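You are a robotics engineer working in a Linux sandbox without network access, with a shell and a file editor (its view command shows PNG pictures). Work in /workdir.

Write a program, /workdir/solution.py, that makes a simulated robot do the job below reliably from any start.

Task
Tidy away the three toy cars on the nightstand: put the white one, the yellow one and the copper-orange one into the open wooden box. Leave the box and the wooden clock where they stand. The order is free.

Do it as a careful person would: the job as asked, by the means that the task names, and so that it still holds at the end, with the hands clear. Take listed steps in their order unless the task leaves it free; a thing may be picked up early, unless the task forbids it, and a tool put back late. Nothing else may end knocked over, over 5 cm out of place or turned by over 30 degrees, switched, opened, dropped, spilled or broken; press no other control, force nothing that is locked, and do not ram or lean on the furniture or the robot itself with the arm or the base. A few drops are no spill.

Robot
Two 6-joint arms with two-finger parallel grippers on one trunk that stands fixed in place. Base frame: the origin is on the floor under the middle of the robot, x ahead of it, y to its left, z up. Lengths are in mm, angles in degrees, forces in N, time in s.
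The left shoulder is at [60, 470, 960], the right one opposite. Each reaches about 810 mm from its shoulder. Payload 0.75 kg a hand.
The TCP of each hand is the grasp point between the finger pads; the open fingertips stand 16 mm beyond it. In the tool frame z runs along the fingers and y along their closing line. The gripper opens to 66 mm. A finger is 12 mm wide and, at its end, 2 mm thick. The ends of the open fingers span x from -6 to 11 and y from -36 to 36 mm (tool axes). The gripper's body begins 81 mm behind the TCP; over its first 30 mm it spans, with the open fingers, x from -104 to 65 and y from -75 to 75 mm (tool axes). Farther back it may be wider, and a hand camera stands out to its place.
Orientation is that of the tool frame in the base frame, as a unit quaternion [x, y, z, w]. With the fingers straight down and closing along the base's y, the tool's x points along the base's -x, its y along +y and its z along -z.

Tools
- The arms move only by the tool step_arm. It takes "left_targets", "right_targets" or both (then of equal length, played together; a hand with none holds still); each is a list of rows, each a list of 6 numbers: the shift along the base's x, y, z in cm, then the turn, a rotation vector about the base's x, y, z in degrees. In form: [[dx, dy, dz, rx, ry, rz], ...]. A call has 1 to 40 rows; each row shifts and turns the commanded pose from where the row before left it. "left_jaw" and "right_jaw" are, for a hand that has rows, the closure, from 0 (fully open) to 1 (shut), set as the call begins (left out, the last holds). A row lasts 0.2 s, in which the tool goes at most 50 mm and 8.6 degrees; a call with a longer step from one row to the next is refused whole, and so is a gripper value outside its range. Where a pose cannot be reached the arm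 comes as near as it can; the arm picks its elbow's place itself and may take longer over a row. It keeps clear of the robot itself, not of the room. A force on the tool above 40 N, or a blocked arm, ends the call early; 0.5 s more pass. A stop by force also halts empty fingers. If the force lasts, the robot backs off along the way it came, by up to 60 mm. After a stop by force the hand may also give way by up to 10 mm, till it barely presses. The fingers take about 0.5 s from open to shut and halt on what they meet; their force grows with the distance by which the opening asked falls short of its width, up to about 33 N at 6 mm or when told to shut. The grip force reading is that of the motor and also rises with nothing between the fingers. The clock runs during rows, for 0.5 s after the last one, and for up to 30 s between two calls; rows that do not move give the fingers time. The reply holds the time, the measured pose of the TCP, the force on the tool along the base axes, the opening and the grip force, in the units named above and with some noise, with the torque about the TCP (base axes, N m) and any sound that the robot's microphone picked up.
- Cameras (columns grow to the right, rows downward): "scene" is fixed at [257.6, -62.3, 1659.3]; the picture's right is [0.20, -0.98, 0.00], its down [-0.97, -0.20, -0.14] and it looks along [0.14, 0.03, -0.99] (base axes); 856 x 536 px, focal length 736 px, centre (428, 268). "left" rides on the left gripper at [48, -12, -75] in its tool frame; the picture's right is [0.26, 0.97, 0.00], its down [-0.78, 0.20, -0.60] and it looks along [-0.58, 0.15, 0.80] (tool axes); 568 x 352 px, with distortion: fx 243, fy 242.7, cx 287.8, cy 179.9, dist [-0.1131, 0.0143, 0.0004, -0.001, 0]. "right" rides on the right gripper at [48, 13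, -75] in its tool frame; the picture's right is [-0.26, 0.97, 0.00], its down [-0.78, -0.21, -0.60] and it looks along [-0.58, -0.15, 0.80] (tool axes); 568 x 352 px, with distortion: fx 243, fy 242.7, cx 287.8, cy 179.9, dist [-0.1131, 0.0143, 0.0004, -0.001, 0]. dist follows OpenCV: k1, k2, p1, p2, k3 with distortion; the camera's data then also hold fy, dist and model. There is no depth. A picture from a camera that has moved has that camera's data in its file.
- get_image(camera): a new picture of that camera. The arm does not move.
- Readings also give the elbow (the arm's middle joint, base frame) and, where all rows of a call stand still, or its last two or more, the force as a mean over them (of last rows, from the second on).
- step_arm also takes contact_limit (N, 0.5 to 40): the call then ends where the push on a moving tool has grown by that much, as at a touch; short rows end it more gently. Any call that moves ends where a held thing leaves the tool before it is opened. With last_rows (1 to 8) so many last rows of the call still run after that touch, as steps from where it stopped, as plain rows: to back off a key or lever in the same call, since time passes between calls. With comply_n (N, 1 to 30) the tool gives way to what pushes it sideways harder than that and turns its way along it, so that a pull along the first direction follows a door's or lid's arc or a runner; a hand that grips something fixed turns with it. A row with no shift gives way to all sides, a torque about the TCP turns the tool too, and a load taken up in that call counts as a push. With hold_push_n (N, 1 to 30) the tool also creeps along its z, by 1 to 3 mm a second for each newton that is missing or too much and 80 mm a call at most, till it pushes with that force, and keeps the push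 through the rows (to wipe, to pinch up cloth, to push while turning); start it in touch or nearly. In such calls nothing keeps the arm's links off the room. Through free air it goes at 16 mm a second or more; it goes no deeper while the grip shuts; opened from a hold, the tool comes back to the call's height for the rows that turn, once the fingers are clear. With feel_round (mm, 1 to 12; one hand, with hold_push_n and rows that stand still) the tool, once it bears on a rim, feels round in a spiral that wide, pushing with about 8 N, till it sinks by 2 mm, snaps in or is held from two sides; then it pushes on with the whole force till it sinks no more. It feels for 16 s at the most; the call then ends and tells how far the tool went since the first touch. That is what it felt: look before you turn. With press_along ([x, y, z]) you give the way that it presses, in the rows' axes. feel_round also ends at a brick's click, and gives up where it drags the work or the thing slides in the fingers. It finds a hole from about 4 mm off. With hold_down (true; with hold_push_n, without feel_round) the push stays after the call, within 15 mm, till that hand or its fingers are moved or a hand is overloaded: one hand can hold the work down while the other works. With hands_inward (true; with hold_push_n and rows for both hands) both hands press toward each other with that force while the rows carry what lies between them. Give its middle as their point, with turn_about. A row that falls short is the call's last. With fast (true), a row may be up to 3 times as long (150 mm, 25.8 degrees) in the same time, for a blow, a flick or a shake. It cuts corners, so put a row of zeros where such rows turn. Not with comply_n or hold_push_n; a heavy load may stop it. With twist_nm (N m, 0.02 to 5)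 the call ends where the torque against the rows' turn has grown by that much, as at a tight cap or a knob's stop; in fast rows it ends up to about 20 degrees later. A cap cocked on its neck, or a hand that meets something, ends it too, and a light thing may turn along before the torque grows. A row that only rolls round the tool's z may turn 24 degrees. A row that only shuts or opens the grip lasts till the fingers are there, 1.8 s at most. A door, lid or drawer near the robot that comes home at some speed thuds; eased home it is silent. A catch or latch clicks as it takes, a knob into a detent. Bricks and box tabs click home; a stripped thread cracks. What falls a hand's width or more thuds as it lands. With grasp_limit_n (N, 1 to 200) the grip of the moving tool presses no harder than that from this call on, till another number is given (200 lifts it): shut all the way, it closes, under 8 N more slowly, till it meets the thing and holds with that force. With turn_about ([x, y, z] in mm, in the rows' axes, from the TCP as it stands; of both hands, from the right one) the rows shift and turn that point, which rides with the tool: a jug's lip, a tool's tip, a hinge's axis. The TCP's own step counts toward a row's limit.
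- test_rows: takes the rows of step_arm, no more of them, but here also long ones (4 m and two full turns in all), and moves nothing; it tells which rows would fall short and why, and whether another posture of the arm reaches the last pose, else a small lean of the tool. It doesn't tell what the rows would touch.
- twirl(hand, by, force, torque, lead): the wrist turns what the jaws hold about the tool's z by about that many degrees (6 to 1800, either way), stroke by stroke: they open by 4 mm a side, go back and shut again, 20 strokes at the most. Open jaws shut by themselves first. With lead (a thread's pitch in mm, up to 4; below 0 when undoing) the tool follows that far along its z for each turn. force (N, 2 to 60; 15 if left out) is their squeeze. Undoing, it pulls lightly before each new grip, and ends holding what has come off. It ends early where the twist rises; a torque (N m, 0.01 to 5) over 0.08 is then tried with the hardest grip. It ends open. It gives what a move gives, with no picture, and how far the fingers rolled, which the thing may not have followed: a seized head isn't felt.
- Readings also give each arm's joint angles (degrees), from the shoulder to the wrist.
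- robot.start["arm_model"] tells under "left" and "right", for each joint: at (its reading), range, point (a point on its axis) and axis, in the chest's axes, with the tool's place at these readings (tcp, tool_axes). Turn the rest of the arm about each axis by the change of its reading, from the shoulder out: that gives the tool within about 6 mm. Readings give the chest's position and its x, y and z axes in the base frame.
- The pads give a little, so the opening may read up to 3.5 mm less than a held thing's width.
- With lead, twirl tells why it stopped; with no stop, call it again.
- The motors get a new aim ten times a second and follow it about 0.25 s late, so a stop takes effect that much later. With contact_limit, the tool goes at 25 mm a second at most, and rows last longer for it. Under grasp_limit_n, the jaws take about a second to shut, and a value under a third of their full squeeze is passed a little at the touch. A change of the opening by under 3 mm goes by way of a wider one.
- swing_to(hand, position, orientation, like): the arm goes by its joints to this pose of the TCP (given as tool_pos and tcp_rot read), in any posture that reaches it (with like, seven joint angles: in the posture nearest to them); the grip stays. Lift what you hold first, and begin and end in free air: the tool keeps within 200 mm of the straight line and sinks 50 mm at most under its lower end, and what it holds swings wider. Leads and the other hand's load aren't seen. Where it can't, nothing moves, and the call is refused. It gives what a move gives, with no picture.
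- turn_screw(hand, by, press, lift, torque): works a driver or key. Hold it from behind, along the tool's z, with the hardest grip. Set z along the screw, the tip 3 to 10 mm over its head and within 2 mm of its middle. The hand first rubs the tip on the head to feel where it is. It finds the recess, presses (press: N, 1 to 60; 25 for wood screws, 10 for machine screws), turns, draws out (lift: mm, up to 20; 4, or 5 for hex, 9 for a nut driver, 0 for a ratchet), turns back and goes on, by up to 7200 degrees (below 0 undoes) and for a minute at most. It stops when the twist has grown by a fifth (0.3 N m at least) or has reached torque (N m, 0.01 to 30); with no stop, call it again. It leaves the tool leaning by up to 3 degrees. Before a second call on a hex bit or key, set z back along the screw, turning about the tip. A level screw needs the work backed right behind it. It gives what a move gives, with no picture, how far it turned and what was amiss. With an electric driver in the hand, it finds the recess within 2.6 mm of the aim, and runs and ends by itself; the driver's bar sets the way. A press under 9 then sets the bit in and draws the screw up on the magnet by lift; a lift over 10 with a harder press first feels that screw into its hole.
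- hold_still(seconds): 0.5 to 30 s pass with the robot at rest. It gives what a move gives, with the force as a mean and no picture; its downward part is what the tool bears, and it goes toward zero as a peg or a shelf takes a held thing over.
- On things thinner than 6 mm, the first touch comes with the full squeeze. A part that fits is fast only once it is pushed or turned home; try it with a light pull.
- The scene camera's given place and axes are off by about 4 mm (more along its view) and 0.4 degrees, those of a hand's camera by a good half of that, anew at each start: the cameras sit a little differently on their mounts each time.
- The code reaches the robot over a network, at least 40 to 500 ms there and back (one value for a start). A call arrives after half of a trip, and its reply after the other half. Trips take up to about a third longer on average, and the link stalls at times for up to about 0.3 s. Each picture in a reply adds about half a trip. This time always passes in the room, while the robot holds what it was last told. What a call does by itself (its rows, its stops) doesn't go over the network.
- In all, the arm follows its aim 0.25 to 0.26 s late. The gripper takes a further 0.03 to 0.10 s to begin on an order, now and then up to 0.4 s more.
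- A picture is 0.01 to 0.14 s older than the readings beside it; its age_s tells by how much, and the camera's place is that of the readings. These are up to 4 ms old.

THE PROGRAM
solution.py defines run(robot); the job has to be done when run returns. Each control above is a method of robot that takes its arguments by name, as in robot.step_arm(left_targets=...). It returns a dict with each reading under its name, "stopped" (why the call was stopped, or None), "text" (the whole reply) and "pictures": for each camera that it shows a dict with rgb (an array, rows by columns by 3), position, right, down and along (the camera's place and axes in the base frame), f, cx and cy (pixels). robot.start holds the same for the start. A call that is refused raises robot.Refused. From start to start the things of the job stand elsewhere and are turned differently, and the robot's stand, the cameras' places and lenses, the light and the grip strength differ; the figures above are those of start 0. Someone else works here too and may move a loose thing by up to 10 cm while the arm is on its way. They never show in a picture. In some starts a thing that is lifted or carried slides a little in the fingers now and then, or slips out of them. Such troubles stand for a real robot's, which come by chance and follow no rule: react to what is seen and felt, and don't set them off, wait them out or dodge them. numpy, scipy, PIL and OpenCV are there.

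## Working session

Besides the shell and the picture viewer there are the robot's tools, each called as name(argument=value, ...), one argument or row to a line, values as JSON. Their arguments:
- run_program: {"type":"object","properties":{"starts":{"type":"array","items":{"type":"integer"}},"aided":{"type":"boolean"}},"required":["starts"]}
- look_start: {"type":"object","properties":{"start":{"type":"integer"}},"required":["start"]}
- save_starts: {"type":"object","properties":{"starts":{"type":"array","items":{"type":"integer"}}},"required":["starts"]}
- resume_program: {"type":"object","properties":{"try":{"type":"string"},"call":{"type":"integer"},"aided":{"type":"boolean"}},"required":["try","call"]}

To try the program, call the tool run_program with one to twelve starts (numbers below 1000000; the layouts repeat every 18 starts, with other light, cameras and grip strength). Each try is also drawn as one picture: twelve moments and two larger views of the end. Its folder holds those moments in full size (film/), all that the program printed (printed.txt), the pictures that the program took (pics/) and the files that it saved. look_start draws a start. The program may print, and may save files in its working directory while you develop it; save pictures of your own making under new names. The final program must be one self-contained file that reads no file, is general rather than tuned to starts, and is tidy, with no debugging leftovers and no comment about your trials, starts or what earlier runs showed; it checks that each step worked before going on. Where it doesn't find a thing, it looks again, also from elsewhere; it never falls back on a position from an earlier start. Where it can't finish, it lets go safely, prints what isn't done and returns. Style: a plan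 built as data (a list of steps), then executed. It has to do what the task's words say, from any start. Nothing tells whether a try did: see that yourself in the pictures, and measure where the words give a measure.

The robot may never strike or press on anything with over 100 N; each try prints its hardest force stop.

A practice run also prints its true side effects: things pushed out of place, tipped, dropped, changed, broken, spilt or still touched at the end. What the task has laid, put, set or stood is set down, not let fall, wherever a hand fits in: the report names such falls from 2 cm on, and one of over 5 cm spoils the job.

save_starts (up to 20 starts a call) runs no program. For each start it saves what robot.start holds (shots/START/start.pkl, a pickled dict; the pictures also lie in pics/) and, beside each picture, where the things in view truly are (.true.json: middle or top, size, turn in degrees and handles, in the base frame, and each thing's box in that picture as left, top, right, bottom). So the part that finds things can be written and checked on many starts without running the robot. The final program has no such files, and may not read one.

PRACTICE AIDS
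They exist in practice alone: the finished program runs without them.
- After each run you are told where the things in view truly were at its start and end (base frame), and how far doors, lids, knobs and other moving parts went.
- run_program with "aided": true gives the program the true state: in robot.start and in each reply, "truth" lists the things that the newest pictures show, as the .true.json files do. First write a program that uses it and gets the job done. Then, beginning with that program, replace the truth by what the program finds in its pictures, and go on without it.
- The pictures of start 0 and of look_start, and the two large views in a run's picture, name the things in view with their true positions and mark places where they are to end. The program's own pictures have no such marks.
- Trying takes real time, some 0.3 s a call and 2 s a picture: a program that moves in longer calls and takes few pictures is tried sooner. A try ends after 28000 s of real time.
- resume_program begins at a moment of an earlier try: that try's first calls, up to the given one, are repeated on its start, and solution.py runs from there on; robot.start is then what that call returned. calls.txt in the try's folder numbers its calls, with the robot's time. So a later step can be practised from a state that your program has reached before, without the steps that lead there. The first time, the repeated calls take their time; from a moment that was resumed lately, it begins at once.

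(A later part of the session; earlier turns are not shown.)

```bash
cd /workdir && cat parts/p2.py parts/p3.py; sed -n 270,292p parts/p6.py
```

```text
# ---------------------------------------------------------------- the arms

UPPER_ARM = np.array([59.55, 300.0])
FOREARM, HAND = 300.0, 199.7
FINGER_TIP, OPEN = 16.0, 66.0
FINGERS_DOWN = turn(1, 180)
DESK = (shift(-60, 0, 800), np.array([250.0, 570.0, 36.0]))    # the slab that carries both arms

# Joints: waist, shoulder, elbow, forearm roll, wrist bend, wrist roll. The ranges keep a reserve,
# and keep the wrist bent so that each pose of the tool has one posture.
JOINT_LOW = np.array([-120.0, -60.0, 14.0, -130.0, 14.0, -168.0])
JOINT_HIGH = np.array([120.0, 67.5, 150.0, 130.0, 102.0, 168.0])

# Degrees by which each joint trails its command: by friction, and for each unit of load by more
# friction and by sag. The loads follow from how far out the elbow, the wrist and the hand are.
FRICTION = np.array([0.15, 0.42, 0.30, 0.15, 0.18, 0.2])
LOAD_FRICTION = np.array([0, 0.22, 0, 0, 0, 0])
LOAD_SAG = np.array([0, 0.41, 0.17, 0, 0.27, 0])
LOAD_LEVERS = np.array([[0, 0.5, -1, 0, 0, 0], [0, 0.25, 0.5, 0, -1, 0], [0, 0.25, 0.5, 0, 1, 0]]) / 100


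def finger_section(z):
    """Half width (tool x) and thickness (tool y) of a finger at this z of the tool."""
    back = FINGER_TIP - z
    return np.minimum(6 + 0.3 * back, 29), np.minimum(2 + 0.37 * back, 27)


def hand_balls(gap):
    """Balls (x, y, z, radius) in the tool's axes that fill the gripper; the fingers come first."""
    balls = []
    for side, z in product((-1, 1), (13, 4, -8, -22, -40, -60)):
        width, thick = finger_section(z)
        radius = max(thick / 2, 2.5)
        balls += [(edge * (width - radius), side * (gap + thick) / 2, z, radius) for edge in (-1, 1)]
    balls += [(edge * x, y, -95, 18) for edge in (-1, 1) for x, y in ((9, -58), (17, -21), (17, 21), (9, 58))]
    balls += [(x, y, -87, 6) for x, y in product((-19, 19), (-69, 69))]
    balls += [(53, 13, -81, 12), (53, -13, -81, 12), (-81, 0, -104, 31), (-46, 0, -110, 18)]
    balls += [(0, 0, -128, 29), (0, 0, -165, 29)]
    return np.array(balls, float)


FINGER_BALLS = 24
FOREARM_BALLS = np.array([(0, 7, 0, 25), (0, -7, 0, 25), (-35, 13, 0, 26), (-35, -13, 0, 26), (-75, 20, 0, 26),
                          (-75, -20, 0, 26), (-125, 0, 0, 29), (-170, 0, 0, 27), (-215, 0, 0, 28),
                          (-260, 0, 0, 36), (-300, 0, 0, 48)], float)


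class Arm:
    """The kinematics of one arm. Joint angles count as the right arm's do, also for the left one."""

    def __init__(self, name, start):
        self.name = name
        self.mount = np.add(start["arm_model"][name]["point"][1], start["chest position"])
        self.drift = np.zeros(3)             # where the scene camera takes the robot's origin to be

    @property
    def shoulder(self):
        return self.mount + self.drift

    def links(self, joints):
        """The poses of the forearm's end and of the tool."""
        waist, lift, elbow, roll, bend, spin = np.moveaxis(joints, -1, 0)
        upper = standing(*self.shoulder, waist) @ turn(1, lift) @ shift(UPPER_ARM[0], 0, UPPER_ARM[1])
        forearm = upper @ turn(1, elbow - 90) @ turn(0, roll) @ shift(FOREARM)
        return forearm, forearm @ turn(1, bend) @ turn(0, spin) @ (shift(HAND) @ turn(1, 90))

    def tool(self, joints):
        return self.links(joints)[1]

    def joints(self, tool):
        """The joint angles for poses of the tool; a pose beyond reach gets a stretched elbow."""
        along = tool[..., :3, 2]
        x, y, z = np.moveaxis(tool[..., :3, 3] - HAND * along - self.shoulder, -1, 0)
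        out, upper = np.hypot(x, y), np.hypot(*UPPER_ARM)
        span = np.hypot(out, z)
        opening = np.arccos(np.clip((upper ** 2 + span ** 2 - FOREARM ** 2) / (2 * upper * span), -1, 1))
        rise = np.arctan2(z, out) + opening
        waist = np.degrees(np.arctan2(y, x))
        lift = np.degrees(np.arctan2(UPPER_ARM[1], UPPER_ARM[0]) - rise)
        droop = np.degrees(np.arctan2(upper * np.sin(rise) - z, out - upper * np.cos(rise)))
        wrist = np.swapaxes(turn(2, waist) @ turn(1, droop), -1, -2) @ tool @ turn(1, -90)
        roll = np.degrees(np.arctan2(wrist[..., 1, 0], -wrist[..., 2, 0]))
        bend = np.degrees(np.arccos(np.clip(wrist[..., 0, 0], -1, 1)))
        spin = np.degrees(np.arctan2(wrist[..., 0, 1], wrist[..., 0, 2]))
        return np.stack([waist, lift, droop + 90 - lift, roll, bend, spin], -1)

    def command(self, joints, drag):
        """The poses to ask for, so that the soft joints come to these angles; drag is the way each last moved."""
        forearm, tool = self.links(joints)
        masses = np.stack([forearm @ shift(-FOREARM), forearm, tool @ shift(0, 0, -110)], -3)[..., :3, 3]
        loads = ((masses - self.shoulder) @ turn(2, joints[..., 0])[..., :3, :1])[..., 0] @ LOAD_LEVERS
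        return self.tool(joints + (FRICTION + LOAD_FRICTION * loads) * drag - LOAD_SAG * loads)

    def balls(self, joints, gap):
        """Middles and radii of the balls that fill the hand and the forearm."""
        forearm, tool = self.links(joints)
        hand = hand_balls(gap)
        middles = np.concatenate([place(tool, hand[:, :3]), place(forearm, FOREARM_BALLS[:, :3])], -2)
        return middles, np.concatenate([hand[:, 3], FOREARM_BALLS[:, 3]])

    def bulk(self, joints):
        """A few large balls that hold the hand and the forearm, for the other arm to keep clear of."""
        forearm, tool = self.links(joints)
        middles = np.vstack([place(tool, np.array([(0, 0, -30), (-15, 0, -105)])),
                             place(forearm, combinations((-30, -150, -270), [0], [0]))])
        return middles, np.array([60.0, 98.0, 60.0, 60.0, 65.0])


def joint_room(joints):
    """How far the joints are inside their ranges."""
    return np.minimum(joints - JOINT_LOW, JOINT_HIGH - joints).min(-1)


# ---------------------------------------------------------------- pictures

CHANNEL_WEIGHT = np.array([1.0, 4.0, 2.5], np.float32)


def blurred(image, sigma):
    return cv2.GaussianBlur(image, (0, 0), sigma)


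class View:
    """One picture with its camera, and a mask of the pixels that nothing near the lens covers."""

    def __init__(self, picture):
        self.pose = np.eye(4)
        self.pose[:3] = np.column_stack([picture[key] for key in ("right", "down", "along", "position")])
        self.focal = np.array([picture["f"], picture.get("fy", picture["f"])])
        self.centre = np.array([picture["cx"], picture["cy"]])
        self.dist = np.array(picture.get("dist", np.zeros(5)), float)
        red, green, blue = np.moveaxis(np.log(picture["rgb"].astype(np.float32) + 8), -1, 0)
        self.colour = np.dstack([(red + green + blue) / 3, red - green, green - blue])
        self.clear = np.ones(red.shape, np.float32)
        self.wood = None
        self.edge_maps, self.moment_maps = {}, {}

    @property
    def eye(self):
        return self.pose[:3, 3]

    def pixels(self, points):
        seen = local(self.pose, points).astype(np.float32)
        depth = np.maximum(seen[..., 2], 1)
        x, y = np.clip(seen[..., 0] / depth, -3, 3), np.clip(seen[..., 1] / depth, -3, 3)
        if self.dist.any():
            k1, k2, p1, p2, k3 = self.dist.tolist()
            r2 = x * x + y * y
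            gain = 1 + r2 * (k1 + r2 * (k2 + r2 * k3))
            x, y = (x * gain + 2 * p1 * x * y + p2 * (r2 + 2 * x * x),
                    y * gain + 2 * p2 * x * y + p1 * (r2 + 2 * y * y))
        return (np.stack([x, y], -1) * self.focal + self.centre).astype(np.float32)

    def scale(self, point):
        """Pixels for one mm at this point."""
        return self.focal[0] / max(local(self.pose, point)[2], 20)

    def sees(self, points):
        return (self.read(self.clear, self.pixels(points)) > 0.99) & (local(self.pose, points)[..., 2] > 20)

    @staticmethod
    def read(image, pixels):
        """The image at these pixels; zero outside it."""
        flat = pixels.reshape(-1, 2)
        padded = np.zeros(((len(flat) // 1024 + 1) * 1024, 2), np.float32)
        padded[:len(flat)] = flat
        values = cv2.remap(image, padded.reshape(-1, 1024, 2), None, cv2.INTER_LINEAR)
        return values.reshape(len(padded), -1)[:len(flat)].reshape(pixels.shape[:-1] + image.shape[2:])

    def cover(self, points):
        """Mask what the convex hull of these points hides."""
        cv2.fillConvexPoly(self.clear, cv2.convexHull(self.pixels(points).round().astype(np.int32)), 0)
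        self.edge_maps, self.moment_maps = {}, {}

    def cover_line(self, ends, width):
        a, b = (self.pixels(ends) * 16).round().astype(int).tolist()
        cv2.line(self.clear, a, b, 0, max(round(width * self.scale(ends[0])), 1), shift=4)
        self.edge_maps, self.moment_maps = {}, {}

    def cover_balls(self, middles, radii):
        corners = unit(combinations([-1, 0, 1], [-1, 0, 1], [-1, 0, 1]))
        for middle, radius in zip(middles, radii):
            if local(self.pose, middle)[2] > radius:
                self.cover(middle + radius * corners)

    def moments(self, blur):
        """For each pixel its blurred colour, the square of that, and 1; zeros where it is masked."""
        blur = round(max(blur, 0.4) * 3) / 3
        if blur not in self.moment_maps:
            clear = self.clear[..., None]
            colour = blurred((self.colour - self.wood) * CHANNEL_WEIGHT * clear, blur)
            colour /= blurred(self.clear, blur)[..., None] + 1e-3
            self.moment_maps[blur] = np.dstack([colour, length(colour) ** 2, clear]) * clear
        return self.moment_maps[blur]

    def edges(self, blur):
        """The direction of the edges about each pixel, as a vector at twice their angle."""
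        if not self.edge_maps:
            smooth = blurred(self.colour, 0.9) * CHANNEL_WEIGHT
            across, down = (cv2.Sobel(smooth, cv2.CV_32F, *order, scale=1 / 8) for order in ((1, 0), (0, 1)))
            power = (across ** 2 + down ** 2).sum(-1)
            doubled = np.dstack([(down ** 2 - across ** 2).sum(-1), -2 * (across * down).sum(-1)])
            weight = self.clear / (np.sqrt(power) + 1e-6) / (np.sqrt(power) + 0.05)
            self.edge_maps[0] = doubled * weight[..., None]
        if blur not in self.edge_maps:
            self.edge_maps[blur] = blurred(self.edge_maps[0], blur) - blurred(self.edge_maps[0], 3 * blur + 5)
        return self.edge_maps[blur]

    def edge_fit(self, poses, strokes, blur):
        """For each pose, how well the short strokes (k x 2 x 3) of a model lie on edges of the picture."""
        edges, scores = self.edges(round(max(blur, 0.6), 1)), []
        for some in np.array_split(poses, 1 + len(poses) * len(strokes) // 100000):
            ends = self.pixels(place(some, strokes.reshape(-1, 3))).reshape(len(some), -1, 2, 2)
            found = self.read(edges, (ends[:, :, 0] + ends[:, :, 1]) / 2)
            u, v = np.moveaxis(ends[:, :, 1] - ends[:, :, 0], -1, 0)
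            agree = (found[..., 0] * (u * u - v * v) + found[..., 1] * 2 * u * v) / (u * u + v * v + 1e-9)
            scores.append(agree.mean(1))
        return np.concatenate(scores)


def strokes_along(corners, spacing, closed=True):
    """Cut a line through these corners into strokes."""
    corners = np.array(corners, float)
    strokes = []
    for a, b in list(zip(corners, np.roll(corners, -1, 0)))[:None if closed else -1]:
        marks = np.linspace(a, b, max(round(length(b - a) / spacing), 1) + 1)
        strokes.append(np.stack([marks[:-1], marks[1:]], 1))
    return np.concatenate(strokes)


def rectangle(half, z):
    return np.array([(sx * half[0], sy * half[1], z) for sx, sy in ((1, 1), (-1, 1), (-1, -1), (1, -1))], float)


def block_strokes(half, low, high, spacing):
    rings = rectangle(half, low), rectangle(half, high)
    return np.concatenate([strokes_along(ring, spacing) for ring in rings]
                          + [strokes_along(pair, spacing, False) for pair in zip(*rings)])


def in_sight(view, pose, strokes, solids):
    """The strokes that the thing's own solids do not hide."""
    eye = local(pose, view.eye)
    rays = strokes.mean(1) - eye
    return strokes[cast(solids, eye, unit(rays))[0] > length(rays) - 2]


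def lamp_strokes(spacing):
    wire = np.column_stack([LAMP_WIRE[:, 0], np.zeros(len(LAMP_WIRE)), LAMP_WIRE[:, 1]])
    loop = strokes_along(wire, spacing, False).reshape(-1, 3)
    return place(turn(2, np.arange(LAMP_LOOPS) * 360 / LAMP_LOOPS), loop).reshape(-1, 2, 3)


            pose, score = settle_car(view, world, name, expected, roll, [7, 7, 0, 5], (2.5, 1.2), FAINT_GROUND)
            fit = pose, roll, score
        pose, roll, score = fit
        if score < SURE_CAR or apart(pose, expected) > MOVED:
            self.mirages += [] if name in world.boxed_cars() else [(name, expected)]
            raise Hitch(f"the {name} car is not where it should be")
        pose, _ = settle_car(view, world, name, pose, roll, [2, 2, 4, 1.5], [0.7], 0.5)
        pose = self.calibrate(hand, view, name, pose, strokes_along(rectangle(CAR[[1, 1]], 0), 100))
        self.note_car(name, standing(*pose[:3, 3], yaw_of(pose)), roll)
        return world.cars[name]

    def sight_load(self, hand, view, skews=(0,)):
        """See how the held car sits in the fingers, and mask it; tells whether it was seen."""
        sags = (0, 14) if hand.gap < CABIN_GAP else (0,)
        guesses = [hand.tool @ hand.load @ standing(0, 0, -sag, skew) for sag, skew in product(sags, skews)]
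        pose, score = surest([settle_car(view, self.world, hand.car, guess, self.world.rolls[hand.car],
                                         [7, 1, 4, 3, 10], (2.5, 1.4, 0.8), FAINT_GROUND) for guess in guesses])
        if score > HELD_CAR:
            hand.load = inverse(hand.tool) @ pose
        view.cover(place(hand.tool @ hand.load, combinations(*[(-half - 2, half + 2) for half in CAR])))
        return score > SURE_CAR

    def sight_box(self, hand, view):
```

```bash
cd /workdir && cat parts/p4.py; cat dev/tplan.py dev/tgaps.py dev/ed.py dev/build.sh dev/tr.sh
```

```text
# ---------------------------------------------------------------- finding the things

def car_solids():
    """The painted, the dark and the bright parts of a car, about its middle, nose along x."""
    def discs(radius, ys):
        ring = [(radius * np.cos(angle), radius * np.sin(angle) - 4) for angle in np.arange(8) * np.pi / 4]
        return [solid([(axle + x, side * y, z) for x, z in ring for y in ys])
                for axle in (-AXLE, AXLE) for side in (1, -1)]

    profile = [(-36, -4.5), (36, -4.5), (36, 0.5), (12, 3), (-36, 3)]
    painted = [solid([(x, y, z) for x, z in profile for y in (-10.5, 10.5)]),
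               block((-11.5, 11.5), (-14, 14), (-4.5, 0.5)),
               block((-12.5, 4.5), (-9, 9), (9, 10)),
               block((-36, -30), (-13, 13), (5.5, 7))]
    cabin = solid([*product((-18.5, 12.5), (-8, 8), [3]), *product((-12.5, 4.5), (-8.5, 8.5), [9.2])])
    return painted, [cabin, *discs(6, (11, 14))], discs(3.7, (13, 14.1))


CAR_PAINTED, CAR_DARK, CAR_BRIGHT = car_solids()
BOX_INSIDE = BOX - BOX_WALL
BOX_SOLIDS = ([block((side * BOX_INSIDE[0], side * BOX[0]), (-BOX[1], BOX[1]), (0, BOX_HEIGHT)) for side in (-1, 1)]
              + [block((-BOX[0], BOX[0]), (side * BOX_INSIDE[1], side * BOX[1]), (0, BOX_HEIGHT)) for side in (-1, 1)]
              + [block((-BOX[0], BOX[0]), (-BOX[1], BOX[1]), (0, BOX_FLOOR))])
BOX_STROKES = np.vstack([block_strokes(BOX, 0, BOX_HEIGHT, 7), block_strokes(BOX_INSIDE, BOX_FLOOR, BOX_HEIGHT, 7)])
BOX_RIMS = [np.concatenate([strokes_along(np.roll(rectangle(half, BOX_HEIGHT), side, 0)[:2], 7, False)
                            for half in (BOX, BOX_INSIDE)]) for side in range(4)]


@dataclass
class World:
    """Where the things are. A thing that has not been found is None; such a car is left out."""
    lamp: np.ndarray
    stand: np.ndarray
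    box: np.ndarray = None
    clock: np.ndarray = None
    cars: dict = field(default_factory=dict)
    rolls: dict = field(default_factory=dict)       # how far each car has rolled over from its pose

    def in_box(self, points):
        if self.box is None:
            return np.zeros(points.shape[:-1], bool)
        return block_distance(local(self.box, points)[..., :2], BOX_INSIDE) < 0

    def ground(self, points):
        """The height of what a car at these points would stand on."""
        return TOP + BOX_FLOOR * self.in_box(points)

    def parked(self, points, yaw):
        """The poses of a car that stands at these points."""
        return standing(points[..., 0], points[..., 1], self.ground(points) + CAR[2], yaw)

    def move_box(self, pose):
        """Note a new pose of the box; the cars in it go along."""
        if self.box is not None:
            pose = facing(pose, self.box)
            self.cars |= {name: pose @ inverse(self.box) @ self.cars[name] for name in self.boxed_cars()}
        self.box = pose

    def boxed_cars(self):
        return [name for name, pose in self.cars.items() if self.in_box(pose[:3, 3])]

    def on_stand(self, step, rim):
        """A grid of points on the nightstand, which reaches beyond its edges by rim."""
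        flat = combinations(*[np.arange(-half - rim, half + rim, step) for half in STAND], [0])
        return place(self.stand, flat)

    def shows(self, eye, points):
        """Which of these points neither the box nor the clock hides from this eye."""
        shown = np.ones(len(points), bool)
        for pose, solids in ((self.box, BOX_SOLIDS[:4]), (self.clock, [centred_block(CLOCK + 8)])):
            if pose is not None:
                rays = local(pose, points) - local(pose, eye)
                shown &= cast(solids, local(pose, eye), unit(rays))[0] > length(rays) - 6
        return shown


def best_of(poses, scores, count, spacing):
    """The best poses, no two of them within spacing of each other."""
    scores, chosen = scores.copy(), []
    while len(chosen) < count and scores.max() > -np.inf:
        chosen.append(poses[scores.argmax()])
        scores[apart(poses, chosen[-1]) < spacing] = -np.inf
    return chosen


def surest(fits):
    """Of several fits, each of which ends in its score, the best."""
    return max(fits, key=lambda fit: fit[-1])


def nudged(pose, x, y, z, yaw, pitch=0.0, roll=0.0):
    return pose @ shift(x, y, z) @ turn(2, yaw) @ turn(1, pitch) @ turn(0, roll)


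def settle(view, pose, strokes, spread, blurs, count=96, pull=0.0):
    """Fit a thing's strokes to the edges near this pose; blurs are in mm."""
    for blur in blurs:
        pixels = blur * view.scale(pose[:3, 3])
        row, score = maximise(lambda rows: view.edge_fit(nudged(pose, *rows.T), strokes, pixels), spread, count, pull)
        pose, spread = nudged(pose, *row), np.multiply(spread, 0.4)
    return pose, score


def find_room(view):
    """The pendant by its wires and the nightstand below it by its outline."""
    x, y, phase = combinations(np.arange(250, 760, 9), np.arange(-450, 450, 9), np.arange(0, 360 / LAMP_LOOPS, 2.5)).T
    poses = standing(x, y, 0, phase)
    lower = lamp_strokes(110)
    lower = lower[(lower[:, :, 1:].min(1)[:, 1] < 1300) & (length(lower[:, 1] - lower[:, 0]) > 30)]
    outline = strokes_along(rectangle(STAND, 0), 12)
    found = []
    for lamp in best_of(poses, view.edge_fit(poses, lower, 4.0), 4, 25):
        lamp, lamp_score = settle(view, lamp, lamp_strokes(25), [5, 5, 0.1, 1.5], (3.5, 2.5))
        yaw, dx, dy = combinations(np.arange(-45, 45, 1.5), np.arange(-16, 17, 4), np.arange(-16, 17, 4)).T
        yaw += np.degrees(np.arctan2(lamp[1, 3], lamp[0, 3]))
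        stands = standing(lamp[0, 3] + dx, lamp[1, 3] + dy, TOP, yaw) @ shift(*-LAMP_OVER_STAND)
        stand = stands[view.edge_fit(stands, outline[::2], 2.5).argmax()]
        stand, stand_score = settle(view, stand, outline, [2, 2, 0.1, 0.6], (2.0,))
        found.append((World(lamp, stand), lamp_score + 0.5 * stand_score))
    return surest(found)


def cover_lamp(view, lamp):
    for ends in place(lamp, lamp_strokes(80).reshape(-1, 3)).reshape(-1, 2, 3):
        if local(view.pose, ends)[:, 2].min() > 30:
            view.cover_line(ends, 5)
    ring = place(turn(2, np.arange(0, 360, 20)), np.array([[37.0, 0, 0]]))[:, 0]
    for low, high in ((1170, 1245), (1435, 1460)):
        hub = place(lamp, np.vstack([ring + [0, 0, low], ring + [0, 0, high]]))
        if local(view.pose, hub)[:, 2].min() > 30:
            view.cover(hub)


def cover_fingers(view, tool, gap):
    for side, heights in product((-1, 1), ((FINGER_TIP + 2, -40), (-40, -54, -66))):
        corners = [(edge * (width + 1.5), side * (gap / 2 + y), z) for z in heights
                   for width, thick in [finger_section(z)] for edge in (-1, 1) for y in (-2, thick + 3)]
        view.cover(place(tool, np.array(corners)))


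def wood_colour(view, world, known=None):
    """The colour of the nightstand's top in this picture, or the known one if too little of it shows."""
    points = world.on_stand(8, -15)
    if world.box is not None:
        eye = local(world.box, view.eye)
        points = points[cast(BOX_SOLIDS, eye, unit(local(world.box, points) - eye))[1] < 0]
    pixels = view.pixels(points[view.sees(points)])
    if len(pixels) > 150:
        return np.median(view.read(view.colour, pixels), 0)
    return np.median(view.colour, (0, 1)) if known is None else known


def likeness(view, colour, tolerance):
    """For each pixel, from 0 to 1, how near its hue is to this colour's."""
    offset = (blurred(view.colour, 1.0)[..., 1:] - view.wood[1:] - colour) / tolerance
    return np.exp(-0.5 * (offset ** 2).sum(-1)).astype(np.float32)


def filling(view, image, poses, inside, outside):
    """For each pose, how much more the image holds at the inside points than at the outside ones."""
    image = np.dstack([image * view.clear, view.clear])

    def share(points):
        sums = view.read(image, view.pixels(place(poses, points))).sum(1)
        return sums[:, 0] / (sums[:, 1] + 0.15 * len(points))

    return share(inside) - share(outside)


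def find_box(view, world):
    """The box anywhere on the nightstand, by its rim and its brown inside; with a score."""
    x, y, _ = world.on_stand(10, -45).T
    poses = standing(x[:, None], y[:, None], TOP, np.arange(0, 180, 6)).reshape(-1, 4, 4)
    brown = likeness(view, (0.10, 0.12), (0.05, 0.06))
    inside = combinations(np.linspace(-55, 55, 4), np.linspace(-97, 97, 6), [BOX_HEIGHT])
    outside = strokes_along(rectangle(BOX + 25, BOX_HEIGHT / 2), 40)[:, 0]
    fill = filling(view, brown, poses, inside[::2], outside[::2])
    poses, fill = poses[fill > 0.4 * fill.max()], fill[fill > 0.4 * fill.max()]
    if not len(poses):
        return None, 0.0
    rim = strokes_along(rectangle(BOX - BOX_WALL / 2, BOX_HEIGHT), 16)
    found = []
    for pose in best_of(poses, view.edge_fit(poses, rim, 6 * view.scale(world.stand[:3, 3])) + 0.2 * fill, 4, 14):
        pose, score = settle(view, pose, in_sight(view, pose, BOX_STROKES, BOX_SOLIDS), [5, 5, 0.1, 3], (3.0, 1.5))
        found.append((pose, score + 0.2 * filling(view, brown, pose[None], inside, outside)[0]))
    return surest(found)


def shown_strokes(view, box, strokes):
    strokes = in_sight(view, box, strokes, BOX_SOLIDS)
    return strokes[view.sees(place(box, strokes.mean(1)))]


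def settle_box(view, pose, loose):
    """Fit the box near this pose from close by; if loose, it may also be raised and tilted."""
    strokes = shown_strokes(view, pose, BOX_STROKES)
    middle = strokes.mean((0, 1))
    start, spread = pose @ shift(*middle), [4, 4, 3.5, 2, 2, 2] if loose else [3, 3, 0, 1]
    fits = [settle(view, start @ shift(x, y), strokes - middle, spread, (2.2, 1.0), pull=0.001)
            for x, y in combinations(*[(-BOX_WALL, 0, BOX_WALL)] * 2)]
    return surest([(fit, score - (apart(fit, start) / 80) ** 2) for fit, score in fits])[0] @ shift(*-middle)


def rim_score(view, pose):
    """How well the worst of the box's rims that are in view lies on edges."""
    rims = [shown_strokes(view, pose, rim) for rim in BOX_RIMS]
    return min((view.edge_fit(pose[None], rim, 2.0)[0] for rim in rims if len(rim) > 12), default=0.0)


def clock_faces():
    """Points on the clock's front, sides and top, and the outward normal at each."""
    points, normals = [], []
    for axis, side in ((0, -1), (1, -1), (1, 1), (2, 1)):
        marks = [np.linspace(4 - half, half - 4, round(half / 9) + 1) for half in CLOCK]
        marks[axis] = [side * CLOCK[axis]]
        points.append(combinations(*marks))
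        normals.append(np.tile(side * np.eye(3)[axis], (len(points[-1]), 1)))
    return np.vstack(points), np.vstack(normals)


def find_clock(view, world):
    """The clock anywhere on the nightstand, by its orange case, its tan dial and its edges; with a score."""
    def fill(poses, some=slice(None)):
        eyes = place(inverse(poses), view.eye[None])
        shown = np.maximum((unit(eyes - points[some]) * normals[some]).sum(-1), 0)
        votes = view.read(colours, view.pixels(place(poses, points[some])))
        return 4 * (shown * np.where(on_dial[some], votes[..., 1], votes[..., 0])).mean(1)

    points, normals = clock_faces()
    on_dial = block_distance(points[:, 1:], CLOCK[1:]) < -9
    orange, tan = likeness(view, (0.23, 0.28), (0.06, 0.09)), likeness(view, (0.055, 0.22), (0.04, 0.07))
    colours = (2 * np.dstack([orange, np.maximum(orange, tan)]) - 1) * view.clear[..., None]
    x, y, _ = world.on_stand(10, -15).T
    poses = standing(x[:, None], y[:, None], TOP + CLOCK[2], yaw_of(world.stand) + np.arange(-30, 31, 15))
    poses, strokes, found = poses.reshape(-1, 4, 4), block_strokes(CLOCK[:2], -CLOCK[2], CLOCK[2], 8), []
    for pose in best_of(poses, fill(poses, slice(None, None, 3)), 5, 18):
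        def score(rows):
            tries = nudged(pose, *rows.T)
            return fill(tries) + 0.5 * view.edge_fit(tries, edges, 2.5 * view.scale(pose[:3, 3]))

        edges = in_sight(view, pose, strokes, [centred_block(CLOCK)])
        row, best = maximise(score, [9, 9, 0, 6], count=96, pull=0.002)
        found.append((nudged(pose, *row), best))
    return surest(found)


# ---------------------------------------------------------------- finding the cars

SURE_CAR = 0.45                              # the least score of a car that is found
PLAIN_CAR = 0.7                              # and of one that leaves no doubt which side of it is up
CAR_SURROUND = centred_block(CAR + (7, 6, 3))
# For each ground and paint, the colours of the five parts of a car's image: ground, top, flank, dark, bright.
LIVERIES = CHANNEL_WEIGHT * np.array([[(ground, paint, np.add(paint, (-0.22, 0, 0)), DARK, BRIGHT)
                                       for paint in PAINTS.values()] for ground in ((0, 0, 0), BOX_WOOD)], np.float32)
# The angles about its length at which a car can lie, and how much higher its middle is then.
LIES = {0: 0, 180: 0, 90: 4, 270: 4, 120: 3, 240: 3}


def level_grid(pose, half, step):
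    """A grid of points in the xy plane of a pose, with a point at its origin."""
    xs, ys = (step * np.arange(-(size // step), size // step + 1) for size in half)
    return place(pose, combinations(xs, ys, [0])).reshape(len(xs), len(ys), 3)


def car_image(eye, pose, roll, grid):
    """Look at a car through a grid: the point met, in the pose's axes, and a flag for each of the five parts."""
    body = shift(0, 0, LIES[roll]) @ turn(0, roll)
    eye = local(pose @ body, eye)
    rays = unit(local(pose @ body, grid.reshape(-1, 3)) - eye)
    reach, met, normal = cast(CAR_PAINTED + CAR_DARK + CAR_BRIGHT, eye, rays)
    unpainted = met - len(CAR_PAINTED)
    part = np.select([unpainted >= len(CAR_DARK), unpainted >= 0, met < 0, normal @ body[2, :3] > 0.5], [4, 3, 0, 1], 2)
    parts = (part[:, None] == np.arange(5)) & (cast([CAR_SURROUND], eye, rays)[1] == 0)[:, None]
    passing = np.clip(-(rays[:, 1:] @ eye[1:]) / (rays[:, 1:] ** 2).sum(1), length(eye) - 30, length(eye) + 30)
    return place(body, eye + rays * np.where(met < 0, passing, reach)[:, None]), parts.astype(np.float32)


def car_scores(sums, parts, boxed):
    """How well each paint correlates with each of many patches of a picture, from the sums of its moments
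    over the five parts. A patch counts for less where it is faint or partly hidden.
    """
    shown = np.maximum(sums[..., 4].sum(1), 1e-3)[:, None, None]
    shares, colours = sums[..., 4] / shown[:, 0], sums[..., :3] / shown
    mean = colours.sum(1)
    common = np.tensordot(colours - shares[..., None] * mean[:, None], LIVERIES, ((1, 2), (2, 3)))
    own = np.tensordot(shares, length(LIVERIES) ** 2, (1, 2)) - length(np.tensordot(shares, LIVERIES, (1, 2))) ** 2
    seen = sums[..., 3].sum(1)[:, None, None] / shown - length(mean)[:, None, None] ** 2
    own = np.maximum(own, 0.05)
    scores = common / np.sqrt(own * np.maximum(seen, 0.75 * own)) * np.minimum(shown / (0.8 * parts.sum()), 1) ** 0.45
    return scores[np.arange(len(sums)), np.asarray(boxed, int)]


def settle_car(view, world, name, pose, roll, spread, blurs, ground=1.0):
    """Fit a car near this pose; returns its pose and a score, which is zero if another paint fits better.

    The ground around the car counts with the given weight.
    """
    def scores(rows):
        seen = view.read(moments, view.pixels(place(nudged(pose, *rows.T), points)))
        return car_scores(unhidden.T @ seen, parts, world.in_box(pose[:3, 3]))

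    paint = list(PAINTS).index(name)
    for blur in blurs:
        points, parts = car_image(view.eye, pose, roll, level_grid(pose, (56, 44), 0.8 + 0.8 * blur))
        points, parts = points[parts.any(1)], parts[parts.any(1)] * np.float32((ground, 1, 1, 1, 1))
        unhidden = parts * world.shows(view.eye, place(pose, points))[:, None]
        moments = view.moments(0.7 * blur * view.scale(pose[:3, 3]))
        row, score = maximise(lambda rows: scores(rows)[:, paint], spread, count=64, pull=0.003)
        score *= scores(row[None]).argmax() == paint
        pose, spread = nudged(pose, *row), np.multiply(spread, 0.5)
    return pose, score


def find_cars(view, world, names, area, half, roll=0):
    """Search a rectangle of the nightstand for these cars, rolled over so far; returns a pose and a score for each."""
    step = 3.3
    grid = level_grid(area, np.add(half, 25), step)
    grid[..., 2] = world.ground(grid) + CAR[2]
    points, pixels = grid.reshape(-1, 3), view.pixels(grid)
    shown = (world.shows(view.eye, points) & (unit(view.eye - points)[:, 2] > 0.4)).reshape(grid.shape[:2])
    seen = view.sees(grid) & shown
    middle = grid[seen].mean(0) if seen.any() else area[:3, 3]
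    plan = view.read(view.moments(1.3 * view.scale(middle)), pixels) * shown[..., None]
    possible = blurred(seen.astype(np.float32), 3).ravel() > 0.3
    possible &= block_distance(local(area, points), half) <= 0
    possible &= block_distance(local(world.stand, points), STAND) < 0
    if not possible.any():
        return {name: (None, 0.0) for name in names}
    points, frame = points[possible], standing(*middle, yaw_of(area))
    boxed, window, yaws, scores = world.in_box(points), level_grid(frame, (47, 47), step), np.arange(0, 360, 20), []
    for yaw in yaws:
        parts = car_image(view.eye, frame @ turn(2, yaw), roll, window)[1]
        sums = [cv2.filter2D(plan, -1, part.reshape(window.shape[:2]), borderType=cv2.BORDER_CONSTANT)
                for part in parts.T]
        scores.append(car_scores(np.stack(sums, 2).reshape(-1, 5, 5)[possible], parts, boxed))
    found = {}
    for name in names:
        fits = np.array(scores)[..., list(PAINTS).index(name)]
        poses = standing(*points.T, yaw_of(area) + yaws[fits.argmax(0)])
        likely = fits.max(0) >= fits.max() - 0.15
        rough = [settle_car(view, world, name, pose @ turn(2, nose), roll, [4, 3, 0, 7], [2.5])
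                 for pose in best_of(poses[likely], fits.max(0)[likely], 3, 25) for nose in (0, 180)]
        found[name] = settle_car(view, world, name, surest(rough)[0], roll, [1.5, 1.5, 0, 3], [1.0])
    return found


def seek_cars(view, world, names, area, half, upright=()):
    """The pose, roll and score of each of these cars that the picture shows. One that does not plainly stand
    on its wheels is also sought on its sides and roof, unless it is among the upright ones.
    """
    fits = {name: [] for name in names}
    for roll in LIES:
        sought = [name for name in names if not roll or (name not in upright and fits[name][0][-1] < PLAIN_CAR)]
        for name, (pose, score) in find_cars(view, world, sought, area, half, roll).items() if sought else ():
            unexpected = roll not in (0, world.rolls.get(name))
            fits[name].append((pose, roll, score - 0.09 * unexpected))
    return {name: surest(some) for name, some in fits.items() if surest(some)[-1] > SURE_CAR}
# tplan.py [-r] [-m SEED] layouts: dry run of the planner on the true world; -m moves one thing by up to 10 cm first
from lib import *
import os
CLK={0:(603,-372),6:(668,-305),9:(699,173)}
def true_world(s):
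    d,T=load(s); g=lambda n:[t for t in T+load((s+18)%36)[1] if n in t['name']]
    L=g('pend')[0]; B=g('box')[0]; K=g('clock'); K=K[0]['centre'] if K else CLK[s%18]
    St=standing(*L['centre'][:2],TOP,L['yaw']+90)@shift(-10,-49)
    w=World(standing(*L['centre'][:2],0,0),St,standing(*B['centre'][:2],TOP,B['yaw']),standing(*K[:2],TOP+100,L['yaw']+90))
    C=g('toy'); C=[c for i,c in enumerate(C) if all(np.hypot(*np.subtract(c['centre'],o['centre'])[:2])>8 for o in C[:i])]; assert len(C)==3,(s,C)
    w.cars={n:standing(*c['centre'][:2],TOP+10,c['yaw']) for n,c in zip(PAINTS,C)}; w.rolls={n:0 for n in PAINTS}
    return d,w
def clr(sp,q,gap,load=None):
    m,r=sp.arm.balls(q,gap)
    if load is not None: m=np.concatenate([m,place(sp.arm.tool(q)@load,CAR_BALLS[:,:3])],-2); r=np.r_[r,[14]*4]
    D=[(f(local(P,m))-r).min() for P,f,_ in sp.obstacles]
    return f"L{D[0]:.0f} B{D[1]:.0f} K{D[3]:.0f} C{min(D[6:-7]+[999]):.0f} o{min([D[2]]+D[4:6]+D[-7:]):.0f} J{joint_room(q).min():.0f}"
def disturb(w,rng,what):
    for _ in range(999):
        n=what or rng.choice(list(PAINTS)); a=rng.uniform(0,6.28); r=rng.uniform(50,100); P=shift(r*np.cos(a),r*np.sin(a))@(w.box if n=='box' else w.cars[n])@turn(2,rng.uniform(-30,30))
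        pts=place(P,strokes_along(rectangle(BOX if n=='box' else CAR,0),8)[:,0])
        ok=block_distance(local(w.stand,pts),STAND).max()<-5 and block_distance(local(w.clock,pts),CLOCK[:2]).min()>15
        if n!='box': ok&=block_distance(local(w.box,pts),BOX).min()>15
        ok&=all(block_distance(local(c,pts),CAR[:2]).min()>15 and (n!='box' or block_distance(local(P,c[:3,3]),BOX)>0) for m,c in w.cars.items() if m!=n)
        if ok:
            if n=='box': w.box=P
            else: w.cars[n]=P
            return f'moved {n} to {P[:2,3].round()}'
def one(a):
    s,seed=a; d,w=true_world(s); job=Job(type('R',(),{'start':d})); job.world=w
    out=[f'=== {s} seed {seed} box {w.box[:2,3]} {yaw_of(w.box):.0f} '+(disturb(w,np.random.default_rng(seed*100+s),'box' if BOXMOVE else None) or '' if seed else '')]
    Hand.follow=lambda h,p,pace=0:(setattr(h,'aim',p[-1]),setattr(h,'joints',p[-1]))
    for h in job.hands.values(): job.park(h)
    for it in range(8):
        if len(w.boxed_cars())==3: break
        t0=time.time(); m=choose_move(job)
        if m is None: out.append('  STUCK '+str({n:w.cars[n][:2,3].round().tolist() for n in w.cars if n not in w.boxed_cars()})); break
        h=job.hands[m.hand]; a=h.arm; sp=job.space(h,m.car); load=load_at(m.tilt); rest=m.rest; inb=w.in_box(rest.spots[:3,3])
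        o=f"  {m.car[0]}{w.cars[m.car][:2,3].round().astype(int)} {m.hand[0]} {'BOX' if inb else 'rel'} {m.cost:.2f} s{wrap(np.degrees(np.arctan2(m.grip[1,1],m.grip[0,1]))-90-yaw_of(w.cars[m.car]),180):.0f} r{np.degrees(np.arcsin(m.grip[2,1])):.0f} {m.tilt:.0f}->{rest.tilts:.0f} at {(local(w.box,rest.spots[:3,3]) if inb else rest.spots[:3,3])[:2].round().astype(int)}"
        o+=' |grip '+clr(sp,a.joints(m.grip@shift(0,0,-np.arange(0,61,10.))),PICK_GAP)
        o+=' |rest '+clr(sp,a.joints(shift(0,0,np.array([0,12.]))@rest.tools),REST_GAP,load)
        if ROUTES:
          for tag,q0,q1,gap,ld,spp,lg in(('reach',h.aim,a.joints(m.grip@shift(0,0,-STANDOFF)),PICK_GAP,None,job.space(h),False),('carry',a.joints(shift(0,0,20)@m.grip),a.joints(rest.hovers),28,load,sp,False),('down',a.joints(rest.hovers),a.joints(shift(0,0,13)@rest.tools),28,load,sp,True)):
            p,ok=spp.route(q0,q1,gap,ld,lg); pk=spp.risk(p,gap,ld,lg).max()
            if pk>.4: o+=f" |{tag} {'' if ok else 'BAD '}"+clr(spp,p,gap,ld)+f' {pk:.2f}'
        out.append(o); w.cars[m.car]=rest.spots
    return '\n'.join(out)
ROUTES='-r' in sys.argv; BOXMOVE='-b' in sys.argv
if __name__=='__main__':
    from multiprocessing import Pool
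    A=[a for a in sys.argv[1:] if a not in('-r','-b')]; seeds=[0]
    if '-m' in A: i=A.index('-m'); seeds=[int(x) for x in A[i+1].split(',')]; del A[i:i+2]
    for o in Pool(int(os.environ.get("NP",2))).imap(one,[(int(a),sd) for sd in seeds for a in A or range(18)]): print(o,flush=True)
from pics import *
import os
def runs(args):
    if args: return args
    return [f"{int(d.split('/')[-2][:3])}:{d.split('/')[-2].split('start')[1]}" for d in sorted(glob.glob('/workdir/runs/*/log.pkl')) if int(d.split('/')[-2][:3])>=7]
if __name__=='__main__':
  for R in runs(sys.argv[1:]):
    log=runlog(R); lastB=None; lastC=None
    for i,(n,kw,r) in enumerate(log):
        T=r.get('truth') or []
        if n=='step_arm' and kw['step']=='grip' and (kw.get('left_jaw')==1 or kw.get('right_jaw')==1):
            h='left' if 'left_jaw' in kw else 'right'; p=np.array(r[h+'_tool_pos'])
            near=lambda T:min([t for t in T if 'toy' in t['name']],key=lambda t:np.hypot(*(p[:2]-t['centre'][:2])),default=None)
            a,b,c=near(log[i-1][2].get('truth') or []),near(T),near(log[i+1][2].get('truth') or [])
            z=Rotation.from_quat(r[h+'_tcp_rot']).as_matrix()
            print(R,i,h[0],'gap',r[h+'_finger_gap'],'->',log[i+2][2].get(h+'_finger_gap'),'F',r[h+'_grip_force'],'tilt',round(np.degrees(np.arcsin(z[2,0]))),'car moved',a and b and (np.subtract(b['centre'],a['centre']),wrap(b['yaw']-a['yaw'])),'tilt after lift',c and c['tilt'])
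        for t in T:
            if 'box' in t['name']:
                if lastB and (np.hypot(*np.subtract(t['centre'],lastB['centre'])[:2])>1.5 or abs(t['yaw']-lastB['yaw'])>1): print('   BOX MOVED',R,i,kw.get('step'),np.subtract(t['centre'],lastB['centre']),t['yaw']-lastB['yaw'])
                lastB=t
def sub(f,a,b):
    f='/workdir/parts/'+f+'.py' if '.' not in f else f
    s=open(f).read(); assert s.count(a)==1,(f,a,s.count(a)); open(f,'w').write(s.replace(a,b))
def between(f,a,z,b):
    f='/workdir/parts/'+f+'.py' if '.' not in f else f
    s=open(f).read(); assert s.count(a)==1,(f,a,s.count(a)); i=s.index(a); j=s.index(z,i+1); open(f,'w').write(s[:i]+b+s[j:])
#!/bin/bash
# build.sh [dev]: concatenate the parts; with "dev" the logging hook is appended
cd /workdir; python - "$@" <<'PY'
import glob,sys
s='\n\n\n'.join(open(f).read().strip('\n') for f in sorted(glob.glob('parts/p*.py')))+'\n'
for extra in sys.argv[1:]: s+=open('dev/'+('hook' if extra=='dev' else extra)+'.py').read()
open('solution.py','w').write(s); compile(s,'solution.py','exec'); print(len(s.splitlines()),'lines')
PY
#!/bin/bash
grep -v "   off\|   gap\|\] [a-z_]*$\| clock \| route . ok.*peak 0\.[0-2]\|cal drift" /workdir/runs/$1/trace.txt | sed 's/ *[0-9]*r\]/]/' | cut -c1-${2:-150}
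```

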